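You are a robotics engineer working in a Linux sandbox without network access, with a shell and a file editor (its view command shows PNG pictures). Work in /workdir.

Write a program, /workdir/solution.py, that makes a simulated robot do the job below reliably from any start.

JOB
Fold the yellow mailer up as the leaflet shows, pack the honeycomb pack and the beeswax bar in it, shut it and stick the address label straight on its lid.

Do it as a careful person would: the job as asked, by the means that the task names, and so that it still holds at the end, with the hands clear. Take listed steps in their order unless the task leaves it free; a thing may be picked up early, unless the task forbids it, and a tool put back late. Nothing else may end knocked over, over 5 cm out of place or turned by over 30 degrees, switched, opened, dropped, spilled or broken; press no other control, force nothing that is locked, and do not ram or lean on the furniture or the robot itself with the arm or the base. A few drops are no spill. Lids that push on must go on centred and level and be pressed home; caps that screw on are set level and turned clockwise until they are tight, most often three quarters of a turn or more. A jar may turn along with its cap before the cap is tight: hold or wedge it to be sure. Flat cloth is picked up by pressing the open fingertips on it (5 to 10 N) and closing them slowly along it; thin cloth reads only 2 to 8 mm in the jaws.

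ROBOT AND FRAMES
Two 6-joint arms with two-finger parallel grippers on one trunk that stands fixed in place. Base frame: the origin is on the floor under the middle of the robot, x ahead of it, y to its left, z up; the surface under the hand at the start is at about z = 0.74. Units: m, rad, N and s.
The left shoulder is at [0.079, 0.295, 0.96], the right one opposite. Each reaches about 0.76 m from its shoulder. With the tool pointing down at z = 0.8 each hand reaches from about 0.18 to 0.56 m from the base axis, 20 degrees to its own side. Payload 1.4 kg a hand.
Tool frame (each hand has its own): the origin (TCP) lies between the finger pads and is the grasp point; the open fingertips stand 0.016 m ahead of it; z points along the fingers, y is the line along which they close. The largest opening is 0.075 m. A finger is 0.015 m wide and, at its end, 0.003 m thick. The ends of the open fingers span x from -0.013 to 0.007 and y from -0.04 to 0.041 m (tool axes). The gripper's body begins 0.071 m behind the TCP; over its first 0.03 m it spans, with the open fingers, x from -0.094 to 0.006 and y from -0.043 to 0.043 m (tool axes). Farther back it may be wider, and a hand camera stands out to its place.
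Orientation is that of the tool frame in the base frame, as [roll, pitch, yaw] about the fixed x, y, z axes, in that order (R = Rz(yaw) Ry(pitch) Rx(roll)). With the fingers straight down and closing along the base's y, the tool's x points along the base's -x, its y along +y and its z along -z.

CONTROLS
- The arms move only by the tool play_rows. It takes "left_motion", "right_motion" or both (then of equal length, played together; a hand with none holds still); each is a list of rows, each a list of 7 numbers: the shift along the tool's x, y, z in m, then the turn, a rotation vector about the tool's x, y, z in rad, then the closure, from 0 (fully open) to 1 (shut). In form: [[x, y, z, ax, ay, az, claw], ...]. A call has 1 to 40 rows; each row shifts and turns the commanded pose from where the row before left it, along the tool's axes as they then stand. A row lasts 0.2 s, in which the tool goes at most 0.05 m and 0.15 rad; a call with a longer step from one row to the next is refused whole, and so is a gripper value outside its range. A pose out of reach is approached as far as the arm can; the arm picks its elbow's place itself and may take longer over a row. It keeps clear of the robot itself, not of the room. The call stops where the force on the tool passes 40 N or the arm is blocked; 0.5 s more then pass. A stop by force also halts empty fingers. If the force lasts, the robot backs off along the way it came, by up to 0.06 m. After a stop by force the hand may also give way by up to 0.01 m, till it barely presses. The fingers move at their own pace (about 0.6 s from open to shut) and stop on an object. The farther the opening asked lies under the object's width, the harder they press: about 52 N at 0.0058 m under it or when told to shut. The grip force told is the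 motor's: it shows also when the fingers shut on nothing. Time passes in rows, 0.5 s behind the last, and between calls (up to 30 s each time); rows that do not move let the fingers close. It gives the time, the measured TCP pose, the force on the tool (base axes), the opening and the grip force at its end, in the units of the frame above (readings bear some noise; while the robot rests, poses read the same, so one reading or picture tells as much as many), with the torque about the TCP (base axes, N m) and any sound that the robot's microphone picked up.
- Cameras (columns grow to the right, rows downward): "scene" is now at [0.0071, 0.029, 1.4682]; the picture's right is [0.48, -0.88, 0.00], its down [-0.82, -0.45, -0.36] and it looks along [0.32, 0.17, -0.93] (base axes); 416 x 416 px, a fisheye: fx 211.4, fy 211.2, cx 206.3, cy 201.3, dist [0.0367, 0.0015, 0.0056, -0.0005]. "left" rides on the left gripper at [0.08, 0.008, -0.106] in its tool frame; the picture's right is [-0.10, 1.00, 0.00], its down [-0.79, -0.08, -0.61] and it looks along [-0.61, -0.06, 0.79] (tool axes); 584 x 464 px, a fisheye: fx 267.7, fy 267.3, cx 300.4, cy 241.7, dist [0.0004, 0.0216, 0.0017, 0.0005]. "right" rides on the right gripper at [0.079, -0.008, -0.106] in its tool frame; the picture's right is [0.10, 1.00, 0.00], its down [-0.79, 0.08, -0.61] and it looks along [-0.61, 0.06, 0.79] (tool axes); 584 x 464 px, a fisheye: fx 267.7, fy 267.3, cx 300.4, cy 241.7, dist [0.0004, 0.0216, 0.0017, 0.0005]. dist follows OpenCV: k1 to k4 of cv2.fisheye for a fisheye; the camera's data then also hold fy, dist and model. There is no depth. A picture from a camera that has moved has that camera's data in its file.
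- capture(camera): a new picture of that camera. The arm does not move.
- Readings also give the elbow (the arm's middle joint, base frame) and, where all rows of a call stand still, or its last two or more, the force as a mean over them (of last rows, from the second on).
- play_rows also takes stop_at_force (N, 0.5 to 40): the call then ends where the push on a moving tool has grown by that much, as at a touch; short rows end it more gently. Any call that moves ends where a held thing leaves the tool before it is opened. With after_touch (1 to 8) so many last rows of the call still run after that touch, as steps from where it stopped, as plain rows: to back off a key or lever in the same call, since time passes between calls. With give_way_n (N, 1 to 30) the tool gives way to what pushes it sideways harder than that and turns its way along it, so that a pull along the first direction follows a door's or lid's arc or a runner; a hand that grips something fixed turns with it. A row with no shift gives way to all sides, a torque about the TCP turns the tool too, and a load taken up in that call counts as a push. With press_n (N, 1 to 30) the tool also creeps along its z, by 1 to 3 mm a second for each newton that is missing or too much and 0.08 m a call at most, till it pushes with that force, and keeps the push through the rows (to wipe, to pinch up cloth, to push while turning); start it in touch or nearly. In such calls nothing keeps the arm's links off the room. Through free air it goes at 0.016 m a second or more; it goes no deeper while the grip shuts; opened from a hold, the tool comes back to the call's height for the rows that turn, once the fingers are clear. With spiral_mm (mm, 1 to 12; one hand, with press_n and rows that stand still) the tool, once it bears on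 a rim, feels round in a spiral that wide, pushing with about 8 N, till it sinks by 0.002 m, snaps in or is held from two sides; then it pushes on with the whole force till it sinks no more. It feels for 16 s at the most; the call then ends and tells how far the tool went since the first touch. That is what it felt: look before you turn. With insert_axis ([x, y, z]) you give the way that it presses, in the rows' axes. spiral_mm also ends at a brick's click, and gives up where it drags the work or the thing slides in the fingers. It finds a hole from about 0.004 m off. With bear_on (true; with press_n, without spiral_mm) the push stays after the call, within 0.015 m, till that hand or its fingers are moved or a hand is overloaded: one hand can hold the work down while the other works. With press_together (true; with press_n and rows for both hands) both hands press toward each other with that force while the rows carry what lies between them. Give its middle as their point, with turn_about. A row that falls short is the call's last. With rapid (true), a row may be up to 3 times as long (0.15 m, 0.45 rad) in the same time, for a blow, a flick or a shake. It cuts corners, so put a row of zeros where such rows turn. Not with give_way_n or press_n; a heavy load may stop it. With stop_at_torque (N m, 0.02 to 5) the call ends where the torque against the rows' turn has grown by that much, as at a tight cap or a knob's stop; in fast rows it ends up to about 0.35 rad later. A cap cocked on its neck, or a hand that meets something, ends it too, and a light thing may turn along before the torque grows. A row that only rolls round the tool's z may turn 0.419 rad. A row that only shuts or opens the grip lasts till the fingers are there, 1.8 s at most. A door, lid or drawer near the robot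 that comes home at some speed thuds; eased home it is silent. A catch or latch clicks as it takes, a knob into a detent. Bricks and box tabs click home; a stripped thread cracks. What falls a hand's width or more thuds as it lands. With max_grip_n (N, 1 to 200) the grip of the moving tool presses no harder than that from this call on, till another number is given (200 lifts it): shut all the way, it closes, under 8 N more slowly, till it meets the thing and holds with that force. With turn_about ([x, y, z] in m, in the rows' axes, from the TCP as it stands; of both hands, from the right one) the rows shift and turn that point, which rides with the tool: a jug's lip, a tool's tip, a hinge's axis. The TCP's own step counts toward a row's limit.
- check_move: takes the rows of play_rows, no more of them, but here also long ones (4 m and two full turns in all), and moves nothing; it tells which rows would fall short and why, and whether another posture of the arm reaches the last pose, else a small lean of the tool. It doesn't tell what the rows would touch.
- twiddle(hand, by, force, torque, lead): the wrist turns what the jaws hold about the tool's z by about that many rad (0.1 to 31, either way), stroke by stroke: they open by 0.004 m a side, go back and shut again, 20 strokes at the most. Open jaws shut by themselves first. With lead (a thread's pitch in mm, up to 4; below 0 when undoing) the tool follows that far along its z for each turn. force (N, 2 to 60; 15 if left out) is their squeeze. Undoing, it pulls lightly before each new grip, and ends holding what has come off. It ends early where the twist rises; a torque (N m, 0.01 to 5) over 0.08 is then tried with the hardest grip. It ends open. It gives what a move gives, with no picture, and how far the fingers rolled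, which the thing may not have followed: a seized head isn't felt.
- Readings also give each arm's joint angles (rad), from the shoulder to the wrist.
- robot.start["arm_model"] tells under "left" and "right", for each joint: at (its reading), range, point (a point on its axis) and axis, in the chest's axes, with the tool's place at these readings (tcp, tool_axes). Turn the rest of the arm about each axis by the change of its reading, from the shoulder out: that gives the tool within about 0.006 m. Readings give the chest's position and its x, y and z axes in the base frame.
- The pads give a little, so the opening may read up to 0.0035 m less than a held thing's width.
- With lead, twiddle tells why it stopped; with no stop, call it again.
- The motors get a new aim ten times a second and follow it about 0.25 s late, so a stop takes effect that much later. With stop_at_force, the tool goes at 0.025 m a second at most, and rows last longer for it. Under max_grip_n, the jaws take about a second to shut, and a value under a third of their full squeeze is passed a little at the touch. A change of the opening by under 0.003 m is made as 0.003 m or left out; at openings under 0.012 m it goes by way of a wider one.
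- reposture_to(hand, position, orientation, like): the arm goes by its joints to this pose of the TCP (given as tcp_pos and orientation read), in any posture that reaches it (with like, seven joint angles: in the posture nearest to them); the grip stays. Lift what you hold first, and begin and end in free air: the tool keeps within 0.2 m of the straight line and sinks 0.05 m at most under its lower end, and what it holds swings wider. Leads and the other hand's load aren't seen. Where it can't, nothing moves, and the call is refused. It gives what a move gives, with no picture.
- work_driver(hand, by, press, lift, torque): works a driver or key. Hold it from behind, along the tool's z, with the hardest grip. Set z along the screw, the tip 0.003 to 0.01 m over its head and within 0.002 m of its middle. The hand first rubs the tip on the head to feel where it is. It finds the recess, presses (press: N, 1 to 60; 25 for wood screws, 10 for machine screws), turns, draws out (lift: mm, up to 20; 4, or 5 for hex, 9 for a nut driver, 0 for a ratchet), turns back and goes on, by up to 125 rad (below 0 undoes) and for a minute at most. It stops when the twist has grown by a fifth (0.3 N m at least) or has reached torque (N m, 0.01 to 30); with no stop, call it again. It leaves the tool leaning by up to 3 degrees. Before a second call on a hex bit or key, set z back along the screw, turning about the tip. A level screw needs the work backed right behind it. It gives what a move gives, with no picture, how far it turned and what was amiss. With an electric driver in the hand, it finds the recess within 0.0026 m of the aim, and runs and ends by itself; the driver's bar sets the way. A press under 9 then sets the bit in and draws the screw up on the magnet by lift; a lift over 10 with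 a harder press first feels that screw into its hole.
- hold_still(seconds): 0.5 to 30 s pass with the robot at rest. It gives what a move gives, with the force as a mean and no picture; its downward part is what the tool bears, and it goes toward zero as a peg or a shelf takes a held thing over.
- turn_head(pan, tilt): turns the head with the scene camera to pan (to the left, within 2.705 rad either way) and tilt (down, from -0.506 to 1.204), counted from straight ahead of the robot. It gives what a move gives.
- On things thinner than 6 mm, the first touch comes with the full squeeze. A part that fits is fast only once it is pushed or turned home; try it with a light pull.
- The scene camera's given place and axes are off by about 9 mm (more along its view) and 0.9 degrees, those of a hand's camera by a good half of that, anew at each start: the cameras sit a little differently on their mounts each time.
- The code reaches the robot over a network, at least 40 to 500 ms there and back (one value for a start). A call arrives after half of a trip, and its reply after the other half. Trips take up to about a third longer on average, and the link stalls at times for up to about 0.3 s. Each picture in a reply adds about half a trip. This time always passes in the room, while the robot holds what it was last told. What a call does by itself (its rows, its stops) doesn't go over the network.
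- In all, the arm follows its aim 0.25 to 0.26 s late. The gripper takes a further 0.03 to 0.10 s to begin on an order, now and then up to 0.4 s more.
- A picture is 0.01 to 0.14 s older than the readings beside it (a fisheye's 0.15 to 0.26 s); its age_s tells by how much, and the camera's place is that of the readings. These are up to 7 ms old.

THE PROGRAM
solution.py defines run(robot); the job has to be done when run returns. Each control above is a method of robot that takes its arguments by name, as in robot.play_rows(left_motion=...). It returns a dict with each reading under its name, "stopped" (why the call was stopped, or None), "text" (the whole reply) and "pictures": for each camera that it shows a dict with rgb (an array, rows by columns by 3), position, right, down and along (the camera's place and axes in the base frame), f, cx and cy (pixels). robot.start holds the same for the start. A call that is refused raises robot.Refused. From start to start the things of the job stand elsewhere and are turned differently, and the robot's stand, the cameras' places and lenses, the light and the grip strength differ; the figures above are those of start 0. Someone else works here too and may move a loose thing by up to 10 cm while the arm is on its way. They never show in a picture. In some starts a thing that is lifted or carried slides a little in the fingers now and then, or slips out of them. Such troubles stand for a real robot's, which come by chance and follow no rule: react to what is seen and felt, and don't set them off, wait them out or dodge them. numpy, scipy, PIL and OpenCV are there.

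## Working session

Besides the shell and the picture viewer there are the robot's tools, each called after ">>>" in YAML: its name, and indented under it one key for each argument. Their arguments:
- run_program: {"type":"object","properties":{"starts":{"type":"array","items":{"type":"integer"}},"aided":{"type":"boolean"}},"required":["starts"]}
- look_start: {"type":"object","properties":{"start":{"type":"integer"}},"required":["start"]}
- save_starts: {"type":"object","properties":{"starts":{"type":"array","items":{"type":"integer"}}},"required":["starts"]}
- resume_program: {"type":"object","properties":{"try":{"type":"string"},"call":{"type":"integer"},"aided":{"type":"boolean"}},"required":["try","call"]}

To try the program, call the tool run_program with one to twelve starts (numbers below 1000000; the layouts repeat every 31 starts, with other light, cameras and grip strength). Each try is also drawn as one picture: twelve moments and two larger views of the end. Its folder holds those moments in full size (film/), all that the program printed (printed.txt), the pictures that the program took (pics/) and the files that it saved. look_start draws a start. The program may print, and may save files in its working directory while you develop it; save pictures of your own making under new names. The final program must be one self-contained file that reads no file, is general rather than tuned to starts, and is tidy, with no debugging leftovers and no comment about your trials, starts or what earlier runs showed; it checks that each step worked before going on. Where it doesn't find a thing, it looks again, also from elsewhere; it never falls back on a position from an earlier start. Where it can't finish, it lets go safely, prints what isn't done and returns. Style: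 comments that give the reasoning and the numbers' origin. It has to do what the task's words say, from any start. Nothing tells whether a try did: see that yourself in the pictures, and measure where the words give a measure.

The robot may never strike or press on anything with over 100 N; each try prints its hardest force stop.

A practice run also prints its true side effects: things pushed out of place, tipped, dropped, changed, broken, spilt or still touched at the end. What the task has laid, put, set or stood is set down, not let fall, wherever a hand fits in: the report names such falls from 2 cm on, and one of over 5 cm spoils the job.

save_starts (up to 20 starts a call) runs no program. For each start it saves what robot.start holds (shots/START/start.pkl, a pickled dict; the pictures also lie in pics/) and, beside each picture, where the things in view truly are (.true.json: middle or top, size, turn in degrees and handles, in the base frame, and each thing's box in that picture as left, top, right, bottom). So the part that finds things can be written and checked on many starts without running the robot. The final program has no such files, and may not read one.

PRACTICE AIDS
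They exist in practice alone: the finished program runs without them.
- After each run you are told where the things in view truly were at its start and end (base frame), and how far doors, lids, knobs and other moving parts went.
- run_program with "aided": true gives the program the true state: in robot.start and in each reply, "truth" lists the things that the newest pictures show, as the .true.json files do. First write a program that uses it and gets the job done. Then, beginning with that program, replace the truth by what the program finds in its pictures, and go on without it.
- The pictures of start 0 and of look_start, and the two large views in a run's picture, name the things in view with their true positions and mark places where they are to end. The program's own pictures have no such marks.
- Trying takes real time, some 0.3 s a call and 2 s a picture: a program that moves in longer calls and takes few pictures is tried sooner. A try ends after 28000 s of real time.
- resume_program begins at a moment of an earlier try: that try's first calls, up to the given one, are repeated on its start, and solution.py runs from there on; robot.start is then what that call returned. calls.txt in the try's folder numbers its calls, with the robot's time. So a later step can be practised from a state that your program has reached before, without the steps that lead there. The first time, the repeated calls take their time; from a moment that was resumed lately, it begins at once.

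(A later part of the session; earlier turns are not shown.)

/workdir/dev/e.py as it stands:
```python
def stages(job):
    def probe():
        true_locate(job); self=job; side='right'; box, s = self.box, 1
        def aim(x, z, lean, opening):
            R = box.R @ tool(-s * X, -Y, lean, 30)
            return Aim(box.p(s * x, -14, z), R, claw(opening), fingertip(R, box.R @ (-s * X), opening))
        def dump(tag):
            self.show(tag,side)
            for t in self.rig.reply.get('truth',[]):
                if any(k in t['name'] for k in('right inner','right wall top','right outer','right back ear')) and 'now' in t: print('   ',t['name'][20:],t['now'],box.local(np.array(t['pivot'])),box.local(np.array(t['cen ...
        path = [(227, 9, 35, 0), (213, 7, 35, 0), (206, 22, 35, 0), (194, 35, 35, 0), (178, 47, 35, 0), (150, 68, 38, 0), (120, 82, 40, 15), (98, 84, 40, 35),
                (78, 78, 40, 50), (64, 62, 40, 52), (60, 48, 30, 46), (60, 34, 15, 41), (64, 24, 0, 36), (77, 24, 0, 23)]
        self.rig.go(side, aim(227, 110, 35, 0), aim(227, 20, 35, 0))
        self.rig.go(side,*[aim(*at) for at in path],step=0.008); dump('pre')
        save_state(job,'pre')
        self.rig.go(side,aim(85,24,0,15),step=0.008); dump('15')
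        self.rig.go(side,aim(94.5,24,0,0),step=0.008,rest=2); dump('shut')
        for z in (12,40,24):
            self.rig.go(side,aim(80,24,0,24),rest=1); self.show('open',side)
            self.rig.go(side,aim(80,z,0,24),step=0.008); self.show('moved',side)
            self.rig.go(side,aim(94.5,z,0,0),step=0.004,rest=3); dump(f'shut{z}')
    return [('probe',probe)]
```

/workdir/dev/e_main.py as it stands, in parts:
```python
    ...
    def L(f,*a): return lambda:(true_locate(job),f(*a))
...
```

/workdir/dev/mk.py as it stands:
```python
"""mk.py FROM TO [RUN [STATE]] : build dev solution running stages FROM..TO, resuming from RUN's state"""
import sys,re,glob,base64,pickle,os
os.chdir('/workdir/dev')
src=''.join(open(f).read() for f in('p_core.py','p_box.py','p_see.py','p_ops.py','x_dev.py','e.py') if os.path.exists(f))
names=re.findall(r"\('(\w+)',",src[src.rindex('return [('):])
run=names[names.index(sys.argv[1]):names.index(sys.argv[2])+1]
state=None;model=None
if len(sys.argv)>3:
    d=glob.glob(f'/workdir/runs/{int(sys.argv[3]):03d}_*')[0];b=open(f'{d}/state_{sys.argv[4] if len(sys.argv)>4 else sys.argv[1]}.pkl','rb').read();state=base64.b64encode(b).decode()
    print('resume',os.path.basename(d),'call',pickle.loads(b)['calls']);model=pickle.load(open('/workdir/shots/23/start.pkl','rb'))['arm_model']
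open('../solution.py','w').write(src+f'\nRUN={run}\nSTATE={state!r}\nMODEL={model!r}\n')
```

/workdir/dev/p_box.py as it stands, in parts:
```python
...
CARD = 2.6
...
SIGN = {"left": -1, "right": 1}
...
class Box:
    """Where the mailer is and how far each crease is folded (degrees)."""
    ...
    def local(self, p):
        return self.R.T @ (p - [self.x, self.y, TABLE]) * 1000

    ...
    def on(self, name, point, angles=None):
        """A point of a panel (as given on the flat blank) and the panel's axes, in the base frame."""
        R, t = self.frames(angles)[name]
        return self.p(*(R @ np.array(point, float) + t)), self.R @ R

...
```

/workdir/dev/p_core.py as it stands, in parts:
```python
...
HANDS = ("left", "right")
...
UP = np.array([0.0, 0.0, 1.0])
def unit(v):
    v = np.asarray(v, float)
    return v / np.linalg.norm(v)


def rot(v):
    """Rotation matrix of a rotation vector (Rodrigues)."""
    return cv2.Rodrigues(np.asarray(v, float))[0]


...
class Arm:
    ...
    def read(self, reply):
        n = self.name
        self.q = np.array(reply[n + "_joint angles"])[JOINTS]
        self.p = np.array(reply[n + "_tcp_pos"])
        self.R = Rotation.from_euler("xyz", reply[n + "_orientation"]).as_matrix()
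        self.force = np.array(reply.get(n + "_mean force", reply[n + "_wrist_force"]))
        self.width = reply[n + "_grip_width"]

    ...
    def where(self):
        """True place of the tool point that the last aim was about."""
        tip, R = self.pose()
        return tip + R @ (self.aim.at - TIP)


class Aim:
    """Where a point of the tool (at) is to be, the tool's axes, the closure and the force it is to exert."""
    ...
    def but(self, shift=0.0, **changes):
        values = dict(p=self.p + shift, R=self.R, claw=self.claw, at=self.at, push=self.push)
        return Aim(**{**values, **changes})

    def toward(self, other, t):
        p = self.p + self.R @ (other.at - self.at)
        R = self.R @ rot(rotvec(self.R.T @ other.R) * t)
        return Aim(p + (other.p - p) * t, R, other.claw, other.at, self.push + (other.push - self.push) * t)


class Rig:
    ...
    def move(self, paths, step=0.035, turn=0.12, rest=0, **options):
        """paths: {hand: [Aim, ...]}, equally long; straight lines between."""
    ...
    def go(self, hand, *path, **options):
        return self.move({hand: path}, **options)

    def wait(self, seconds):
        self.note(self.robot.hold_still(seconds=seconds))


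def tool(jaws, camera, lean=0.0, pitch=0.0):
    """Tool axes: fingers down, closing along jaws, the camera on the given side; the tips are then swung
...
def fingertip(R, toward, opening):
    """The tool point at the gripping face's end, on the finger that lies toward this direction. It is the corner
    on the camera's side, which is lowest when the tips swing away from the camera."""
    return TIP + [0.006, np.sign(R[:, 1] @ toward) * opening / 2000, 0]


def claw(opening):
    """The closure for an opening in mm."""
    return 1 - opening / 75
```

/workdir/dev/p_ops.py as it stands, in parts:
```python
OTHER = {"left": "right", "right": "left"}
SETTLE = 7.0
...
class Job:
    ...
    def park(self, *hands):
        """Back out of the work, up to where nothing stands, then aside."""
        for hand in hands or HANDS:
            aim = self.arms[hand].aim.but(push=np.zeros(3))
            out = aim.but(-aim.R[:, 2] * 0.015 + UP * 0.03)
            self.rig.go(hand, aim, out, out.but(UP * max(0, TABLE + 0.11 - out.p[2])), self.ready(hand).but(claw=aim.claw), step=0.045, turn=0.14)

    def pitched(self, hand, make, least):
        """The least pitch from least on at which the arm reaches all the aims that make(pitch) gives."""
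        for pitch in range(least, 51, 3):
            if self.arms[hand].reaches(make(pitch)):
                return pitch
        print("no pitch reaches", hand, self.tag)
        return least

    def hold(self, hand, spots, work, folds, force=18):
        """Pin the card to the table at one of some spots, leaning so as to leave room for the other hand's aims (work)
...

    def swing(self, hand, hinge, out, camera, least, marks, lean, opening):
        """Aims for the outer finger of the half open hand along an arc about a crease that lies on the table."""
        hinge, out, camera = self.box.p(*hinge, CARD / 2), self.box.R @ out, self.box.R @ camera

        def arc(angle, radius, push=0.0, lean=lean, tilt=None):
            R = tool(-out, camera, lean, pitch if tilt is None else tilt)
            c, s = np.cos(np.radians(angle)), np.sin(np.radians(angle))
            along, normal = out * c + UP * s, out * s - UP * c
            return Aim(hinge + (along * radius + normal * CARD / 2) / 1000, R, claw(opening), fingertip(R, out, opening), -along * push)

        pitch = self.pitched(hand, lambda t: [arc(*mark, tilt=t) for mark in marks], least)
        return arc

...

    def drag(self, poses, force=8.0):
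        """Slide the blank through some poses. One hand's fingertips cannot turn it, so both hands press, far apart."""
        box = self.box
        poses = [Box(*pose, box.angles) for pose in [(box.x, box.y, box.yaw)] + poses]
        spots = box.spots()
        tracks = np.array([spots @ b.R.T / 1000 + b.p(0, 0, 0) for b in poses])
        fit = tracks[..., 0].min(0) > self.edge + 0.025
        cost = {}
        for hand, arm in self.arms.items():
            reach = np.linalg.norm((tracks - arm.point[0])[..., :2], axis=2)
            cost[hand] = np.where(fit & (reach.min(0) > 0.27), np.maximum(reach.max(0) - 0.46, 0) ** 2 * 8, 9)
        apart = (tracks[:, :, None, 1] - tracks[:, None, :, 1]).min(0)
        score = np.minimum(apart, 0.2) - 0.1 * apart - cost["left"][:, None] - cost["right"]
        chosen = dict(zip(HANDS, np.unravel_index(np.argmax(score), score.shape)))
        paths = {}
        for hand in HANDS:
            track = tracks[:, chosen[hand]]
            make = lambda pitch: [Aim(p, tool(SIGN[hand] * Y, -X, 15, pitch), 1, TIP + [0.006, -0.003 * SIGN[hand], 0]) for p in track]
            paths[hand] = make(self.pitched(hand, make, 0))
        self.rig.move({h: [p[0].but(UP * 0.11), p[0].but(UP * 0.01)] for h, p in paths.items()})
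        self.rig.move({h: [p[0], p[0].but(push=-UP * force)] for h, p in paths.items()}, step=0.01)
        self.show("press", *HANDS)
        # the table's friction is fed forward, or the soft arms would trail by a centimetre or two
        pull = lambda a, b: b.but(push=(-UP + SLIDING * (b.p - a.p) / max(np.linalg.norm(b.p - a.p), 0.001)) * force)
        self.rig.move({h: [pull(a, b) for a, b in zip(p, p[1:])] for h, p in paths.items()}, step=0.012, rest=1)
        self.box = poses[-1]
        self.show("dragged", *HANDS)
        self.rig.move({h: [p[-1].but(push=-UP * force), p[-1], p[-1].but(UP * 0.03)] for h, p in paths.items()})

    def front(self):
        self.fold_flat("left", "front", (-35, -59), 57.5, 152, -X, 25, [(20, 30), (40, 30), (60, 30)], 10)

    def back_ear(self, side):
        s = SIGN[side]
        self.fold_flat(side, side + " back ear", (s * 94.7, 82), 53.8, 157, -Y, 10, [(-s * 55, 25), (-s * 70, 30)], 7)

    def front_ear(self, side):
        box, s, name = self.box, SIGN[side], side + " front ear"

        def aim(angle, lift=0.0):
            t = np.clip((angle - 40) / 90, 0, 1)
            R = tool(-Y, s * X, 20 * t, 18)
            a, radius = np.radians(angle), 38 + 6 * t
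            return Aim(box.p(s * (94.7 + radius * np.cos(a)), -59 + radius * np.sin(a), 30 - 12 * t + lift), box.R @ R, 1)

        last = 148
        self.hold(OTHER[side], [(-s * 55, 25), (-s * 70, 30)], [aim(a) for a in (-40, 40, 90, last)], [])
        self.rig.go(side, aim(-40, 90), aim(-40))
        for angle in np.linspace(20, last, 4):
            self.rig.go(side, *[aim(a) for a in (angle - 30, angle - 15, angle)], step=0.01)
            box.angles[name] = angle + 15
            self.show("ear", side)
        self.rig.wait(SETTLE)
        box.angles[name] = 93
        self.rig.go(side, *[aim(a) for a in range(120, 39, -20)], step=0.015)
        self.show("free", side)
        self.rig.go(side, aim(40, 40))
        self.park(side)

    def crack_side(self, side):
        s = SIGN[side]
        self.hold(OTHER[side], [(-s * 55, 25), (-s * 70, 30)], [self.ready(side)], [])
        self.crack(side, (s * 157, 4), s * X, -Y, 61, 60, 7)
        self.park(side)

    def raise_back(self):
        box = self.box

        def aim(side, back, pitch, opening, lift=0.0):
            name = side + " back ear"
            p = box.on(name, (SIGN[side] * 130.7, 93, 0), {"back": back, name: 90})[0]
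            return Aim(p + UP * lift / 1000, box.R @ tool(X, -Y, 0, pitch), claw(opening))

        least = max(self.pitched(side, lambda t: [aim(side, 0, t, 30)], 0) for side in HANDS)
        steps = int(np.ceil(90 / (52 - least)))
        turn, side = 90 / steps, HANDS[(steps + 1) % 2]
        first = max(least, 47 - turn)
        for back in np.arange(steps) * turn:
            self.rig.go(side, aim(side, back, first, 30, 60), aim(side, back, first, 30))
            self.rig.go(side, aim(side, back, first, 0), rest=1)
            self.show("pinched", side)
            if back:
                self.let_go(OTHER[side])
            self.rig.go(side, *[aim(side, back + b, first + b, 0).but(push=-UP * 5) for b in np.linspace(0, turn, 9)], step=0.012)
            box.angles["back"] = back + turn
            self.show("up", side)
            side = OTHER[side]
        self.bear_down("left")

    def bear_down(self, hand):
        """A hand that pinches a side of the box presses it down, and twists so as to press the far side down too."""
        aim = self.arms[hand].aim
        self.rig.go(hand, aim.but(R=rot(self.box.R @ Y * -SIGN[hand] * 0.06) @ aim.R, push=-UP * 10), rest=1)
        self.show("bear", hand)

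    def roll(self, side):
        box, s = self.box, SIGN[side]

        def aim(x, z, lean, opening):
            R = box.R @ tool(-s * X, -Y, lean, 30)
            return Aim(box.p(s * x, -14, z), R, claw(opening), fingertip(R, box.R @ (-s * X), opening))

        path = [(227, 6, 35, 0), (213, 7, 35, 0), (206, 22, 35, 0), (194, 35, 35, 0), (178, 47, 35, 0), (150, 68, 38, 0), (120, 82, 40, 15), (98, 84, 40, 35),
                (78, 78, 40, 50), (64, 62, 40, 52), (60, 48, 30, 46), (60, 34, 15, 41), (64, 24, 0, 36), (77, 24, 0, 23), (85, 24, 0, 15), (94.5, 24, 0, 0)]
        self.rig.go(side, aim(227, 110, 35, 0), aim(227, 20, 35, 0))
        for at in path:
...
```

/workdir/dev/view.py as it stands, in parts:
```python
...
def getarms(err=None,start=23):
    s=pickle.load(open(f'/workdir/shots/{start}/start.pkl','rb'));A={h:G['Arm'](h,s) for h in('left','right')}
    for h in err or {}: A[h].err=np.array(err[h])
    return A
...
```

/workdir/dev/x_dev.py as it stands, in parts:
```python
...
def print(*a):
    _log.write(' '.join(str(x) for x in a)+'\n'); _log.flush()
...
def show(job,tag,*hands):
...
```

View /workdir/v.png

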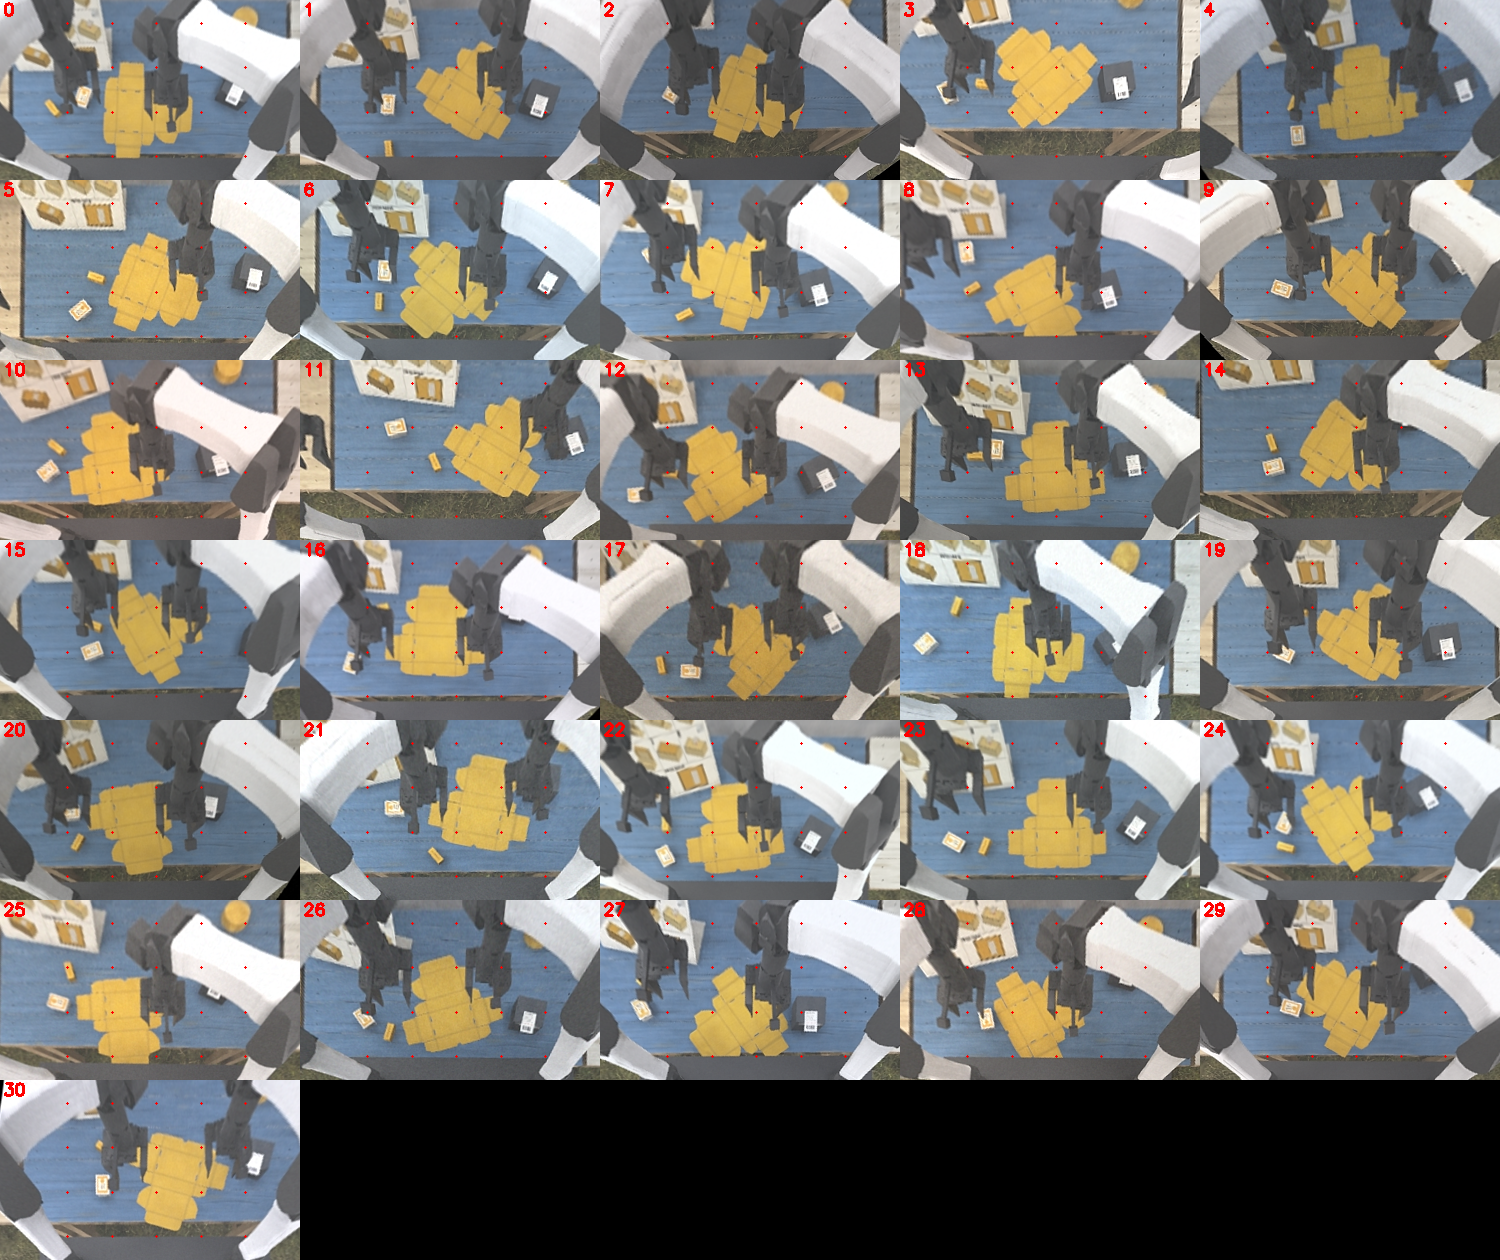

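```bash
cd /workdir/dev
python3 - <<'EOF'
s=open('p_core.py').read()
s=s.replace('''    def toward(self, other, t):''','''    def turned(self, point, Q):
        return self.but(p=point + Q @ (self.p - point), R=Q @ self.R)

    def toward(self, other, t):''')
open('p_core.py','w').write(s)
s=open('p_ops.py').read()
a=s.index("    def swing(self"); b=s.index("    def drag(self")
s=s[:a]+'''    def swing(self, hand, hinge, out, camera, least, marks):
        """Aims for the outer finger of the half open hand along an arc about a crease that lies on the table."""
        hinge, out, camera = self.box.p(*hinge, CARD / 2), self.box.R @ out, self.box.R @ camera

        def arc(angle, radius, push=0.0, lean=10, opening=30, tilt=None):
            R = tool(-out, camera, lean, pitch if tilt is None else tilt)
            c, s = np.cos(np.radians(angle)), np.sin(np.radians(angle))
            along, normal = out * c + UP * s, out * s - UP * c
            return Aim(hinge + (along * radius + normal * CARD / 2) / 1000, R, claw(opening), fingertip(R, out, opening), -along * push)

        pitch = self.pitched(hand, lambda t: [arc(*mark, tilt=t) for mark in marks], least)
        return arc

    def crack(self, hand, hinge, out, camera, length, top, push):
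        """A flat panel leaves no gap for a finger. Its edge is lifted by friction, which sets the crease by a few degrees."""
        swing = self.swing(hand, hinge, out, camera, 0, [(0, length + 9, 0, 7, 45), (top, length + 9, 0, 7, 45)])
        arc = lambda angle, radius, push=0: swing(angle, radius, push, 7, 45)
        arm, start = self.arms[hand], arc(0, length + 5)
        self.rig.go(hand, start.but(UP * 0.11), start.but(UP * 0.012))
        for _ in range(3):
            self.rig.go(hand, start.but(UP * 0.003), start.but(-UP * 0.002), step=0.005, rest=1)
            self.show("touch", hand)
            level = UP * (arm.where()[2] - start.p[2])
            self.rig.go(hand, *[arc(0, length - 1, push).but(level - UP * 0.0005)] * 3,
                        *[arc(a, length - 1, push).but(level + UP * 0.001) for a in np.linspace(2, top, 14)])
            self.show("cracked", hand)
            slipped = (arm.where() - arm.aim.p) @ unit(arm.aim.push) > 0.014
            self.rig.go(hand, arc(top, length + 7).but(level), arc(top / 2, length + 9).but(level))
            self.show("let", hand)
            if not slipped:
                break
        return level

    def over_fold(self, hand, name, arc, near, angle):
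        """Card keeps 0.6 of a fold that is held for some seconds, so a right angle takes a fold of about 155 degrees."""
        self.box.angles[name] = angle
        self.rig.go(hand, arc(48, near - 1, 1, 20), *[arc(a, near, 0, np.clip(20 - (a - 60) / 5, 10, 20)) for a in np.linspace(60, angle, 9)], step=0.012)
        self.show("folded", hand)
        self.rig.wait(SETTLE)
        self.box.angles[name] = 0.6 * angle
        self.rig.go(hand, *[arc(a, near + 2) for a in np.linspace(angle - 10, 0.6 * angle - 25, 5)], step=0.02)
        self.show("free", hand)
        self.rig.go(hand, self.arms[hand].aim.but(UP * 0.04))
        self.park(hand)

'''+s[b:]
a=s.index("    def front(self"); b=s.index("    def front_ear(self")
s=s[:a]+'''    def back_ear(self, side):
        s, name, length, near, angle = SIGN[side], side + " back ear", 53.8, 42, 157
        hinge, marks = (s * 94.7, 82), [(0, length + 7, 0, 20), (45, near, 0, 20), (90, near), (130, near), (angle, near)]
        arc = self.swing(side, hinge, s * X, -Y, 10, marks)
        self.hold(OTHER[side], [(-s * 55, 25), (-s * 70, 30)], [arc(*mark) for mark in marks], [{name: a} for a in np.linspace(0, angle, 16)])
        level = self.crack(side, hinge, s * X, -Y, length, 42, 7) + UP * 0.002
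        self.rig.go(side, arc(0, length + 5, 0, 20).but(level), step=0.008, rest=1)
        self.rig.go(side, *[arc(a, length - 4 - a / 4, 3.5, 20).but(level) for a in range(0, 37, 6)], step=0.01)
        self.show("raised", side)
        self.over_fold(side, name, arc, near, angle)

    def on_ear(self, side, back, pitch, opening):
        """The hand astride a back ear that is folded in, with the back wall at some angle."""
        name = side + " back ear"
        p = self.box.on(name, (SIGN[side] * 130.7, 93, 0), {"back": back, name: 90})[0]
        return Aim(p, self.box.R @ tool(X, -Y, 0, pitch), claw(opening))

    def front(self):
        """The front wall's crease is too stiff for a lift by friction. The right hand tilts the whole blank by an ear,
        and lays the wall's edge on a finger of the left."""
        box, near, angle = self.box, 45.5, 152
        marks = [(0, 72, 0, 28, 75), (0, near, 0, 28, 75), (45, near, 0, 20), (90, near), (130, near), (angle, near)]
        arc = self.swing("left", (-35, -59), -Y, -X, 25, marks)
        ear = self.on_ear("right", 0, self.pitched("right", lambda t: [self.on_ear("right", 0, t, 30)], 0), 30)
        before, under = [arc(*mark).but(UP * 0.003) for mark in marks[:2]]
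        self.rig.move({"left": [before.but(UP * 0.1), before], "right": [ear.but(UP * 0.07), ear]})
        self.rig.go("right", ear.but(claw=1), rest=1)
        self.show("pinched", "right")
        self.rig.go("right", ear.but(claw=1).turned(box.p(0, 284, 0), rot(box.R @ X * -0.085)), step=0.005, rest=1)
        self.show("tilted", "right")
        self.rig.go("left", under, step=0.008)
        self.show("under", "left")
        self.rig.go("right", ear.but(UP * 0.004, claw=1), step=0.004, rest=1)
        self.show("laid", "left", "right")
        self.let_go("right")
        self.hold("right", [(20, 25), (40, 25), (60, 25)], [arc(*mark) for mark in marks], [{"front": a} for a in np.linspace(0, angle, 16)], 22)
        self.show("pressed", "left")
        self.rig.go("left", *[arc(a, near - a / 8, 5, 28 - a / 5, 75 - a).but(UP * 0.003) for a in range(0, 37, 6)], step=0.01)
        self.show("raised", "left")
        self.over_fold("left", "front", arc, near, angle)

'''+s[b:]
a=s.index("    def crack_side(self"); 
s=s[:a]+'''    def raise_back(self):
        box = self.box
        least = max(self.pitched(side, lambda t: [self.on_ear(side, 0, t, 30)], 0) for side in HANDS)
        steps = int(np.ceil(90 / (52 - least)))
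        turn, side = 90 / steps, HANDS[steps % 2]
        first = max(least, 47 - turn)
        for back in np.arange(steps) * turn:
            ear = self.on_ear(side, back, first, 30)
            self.rig.go(side, ear.but(UP * 0.06), ear)
            self.rig.go(side, ear.but(claw=1), rest=1)
            self.show("pinched", side)
            if back:
                self.let_go(OTHER[side])
            self.rig.go(side, *[self.on_ear(side, back + b, first + b, 0).but(push=-UP * 5) for b in np.linspace(0, turn, 9)], step=0.012)
            box.angles["back"] = back + turn
            self.show("up", side)
            side = OTHER[side]
        self.bear_down("right")

    def bear_down(self, hand):
        """A hand that pinches a side of the box presses it down, and twists so as to press the far side down too."""
        aim = self.arms[hand].aim
        self.rig.go(hand, aim.but(R=rot(self.box.R @ Y * -SIGN[hand] * 0.06) @ aim.R, push=-UP * 10), rest=1)
        self.show("bear", hand)

    def astride(self, side, x, z, lean, opening):
        s = SIGN[side]
        R = self.box.R @ tool(-s * X, -Y, lean, 30)
        return Aim(self.box.p(s * x, -14, z), R, claw(opening), fingertip(R, self.box.R @ (-s * X), opening))

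    def roll(self, side):
        box, s, arm = self.box, SIGN[side], self.arms[side]
        aim = lambda *at: self.astride(side, *at)
        self.crack(side, (s * 157, -10), s * X, -Y, 61, 60, 8)
        path = [(213, 7, 35, 0), (206, 22, 35, 0), (194, 35, 35, 0), (178, 47, 35, 0), (150, 68, 38, 0), (120, 82, 40, 15), (98, 84, 40, 35),
                (78, 78, 40, 50), (64, 62, 40, 52), (60, 48, 30, 46), (59, 34, 15, 42), (61, 24, 0, 39), (73, 15, 0, 27)]
        self.rig.go(side, aim(232, 34, 35, 0), aim(227, 7, 35, 0), step=0.012)
        self.show("beside", side)
        for part in (path[:4], path[4:8], path[8:]):
            self.rig.go(side, *[aim(*at) for at in part], step=0.008)
            self.show(str(part[-1][:2]), side)
        for z in (12, 9, 9):
            self.rig.go(side, aim(76, z + 1, 0, 26), aim(94.5, z, 0, 0), step=0.004, rest=3)
            self.show("shut", side)
            if arm.width < 0.0105:
                break
        self.rig.go(side, aim(82, 12, 0, 25), rest=2)
        self.rig.go(side, aim(82, 75, 0, 25), aim(94.5, 72, 0, 0), rest=1)
        self.show("open", side)
        self.rig.go(side, aim(94.5, 61, 0, 0), aim(94.5, 61, 0, 0).but(push=-UP * 15), step=0.005, rest=2)
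        self.show("pressed", side)
        self.rig.go(side, aim(94.5, 61, 0, 0), aim(94.5, 75, 0, 0))
        self.show("off", side)
        box.angles.update({f"{side} {name}": 90 for name in ("outer", "top", "inner")})

    def pinch_wall(self, side):
        aim = Aim(self.box.p(SIGN[side] * 94.5, -14, 34), self.box.R @ tool(X, -Y, 0, 30), claw(35))
        self.rig.go(side, aim.but(UP * 0.045), rest=1)
        self.rig.go(side, aim)
        self.rig.go(side, aim.but(claw=1), rest=1)

    def carry(self, hand, x, y, yaw):
        """Slide the box by the hand that pinches it."""
        old, new, aim = self.box, Box(x, y, yaw, self.box.angles), self.arms[hand].aim
        self.rig.go(hand, aim.but(p=new.p(*old.local(aim.p)), R=new.R @ old.R.T @ aim.R), step=0.012, turn=0.05, rest=1)
        self.box = new
        self.show("carried", hand)

    def let_go(self, hand):
        self.rig.go(hand, self.arms[hand].aim.but(claw=claw(25), push=np.zeros(3)), rest=2)
        self.show("let go", hand)
        self.rig.go(hand, self.arms[hand].aim.but(UP * 0.04 - X * 0.02))
        self.park(hand)
'''
open('p_ops.py','w').write(s)
s=open('e_main.py').read()
a=s.index("    return [(")
s=s[:a]+'''    def shift():
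        job.pinch_wall('left'); job.let_go('right'); job.carry('left',0.38,0.09,-90); job.bear_down('left')
    return [('init',init),('rbe',L(job.back_ear,'right')),('swap0',L(job.park,'left')),('front',L(job.front)),('lfe',L(job.front_ear,'left')),('lbe',L(job.back_ear,'left')),
      ('swap',L(job.park,'right')),('rfe',L(job.front_ear,'right')),('swap2',L(job.park,'left')),
      ('raise',L(job.raise_back)),('lr',L(job.roll,'left')),('shift',L(shift)),('rr',L(job.roll,'right')),('go',L(job.park,'right')),('look',L(job.let_go,'left'))]
'''
open('e.py','w').write(s)
EOF
python3 mk.py init look && python3 dry.py 23; grep hold /tmp/dry/log.txt
```

```text
out of reach right [384. -52. 753.] 0.0255 [ 30.4  68.6  51.8  74.4  63.6 -32. ]
out of reach right [ 330. -300.  900.] 0.0369 [ -0.5   9.9 108.7  60.5  89.6   1. ]
init : 
rbe : hh 25@42, r.right back ear 0@45
swap0 : 
front : l.plat 1@68, r.right back ear 0@69, hh 25@106, l.front 0@109
lfe : l.left front ear 0@149
lbe : l.left back ear 0@206
swap : 
rfe : r.right front ear 0@241, hh 23@251
swap2 : 
raise : l.left back ear 0@279, r.right back ear 0@290, r.right front ear 8@305
lr : r.right front ear 8@306, r.right back ear 0@306, l.left wing 0@320, l.left front ear 0@350, l.left back ear 2@351
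shift : r.right front ear 8@365, r.right back ear 0@365, l.left front ear 0@367, l.left outer 0@367, l.left top 0@367, l.left inner 0@367, l.left wing 0@379
rr : l.left front ear 0@385, l.left outer 0@385, l.left top 0@385, l.left inner 0@385, r.right wing 0@400, r.right front ear 0@430, hh 18@428, r.right back ear 2@431
go : l.left front ear 0@445, l.left outer 0@445, l.left top 0@445, l.left inner 0@445
look : l.left outer 6@450, l.left top 7@450, l.left inner 7@450
time 294 calls 110
hold 1.04 [-55.   25.    2.6] [ 0.  0. -1.] [-1.  0.  0.]
hold 1.0 [40.  25.   2.6] [-0.4  0.2 -0.9] [-0.5 -0.9  0. ]
hold 1.04 [55.  25.   2.6] [ 0.6  0.4 -0.7] [-0.8 -0.1 -0.6]
hold 1.05 [-55.   25.    2.6] [ 0.4 -0.4 -0.8] [-0.9  0.2 -0.5]
```

```bash
cd /workdir/dev; python3 - <<'EOF'
from view import *
A=getarms();a=A['right'];np.set_printoptions(precision=3,suppress=True)
print(np.degrees(a.range).T);print(a.point);print(np.degrees(a.q_home))
EOF
python3 view.py /tmp/dry "((20,25),(90,10))" 68 109 320 379 400 428
```

```text
[[-148.  -88.    2.  -88.    2. -118.]
 [ 173.  118.  175.   88.  178.  118.]]
[[ 0.06  -0.3    0.919]
 [ 0.077 -0.289  0.96 ]
 [ 0.156 -0.235  1.206]
 [ 0.364 -0.094  1.196]
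 [ 0.398 -0.071  1.123]
 [ 0.365 -0.093  1.087]]
[34.091 21.199 84.683 73.682 89.611 33.919]
```

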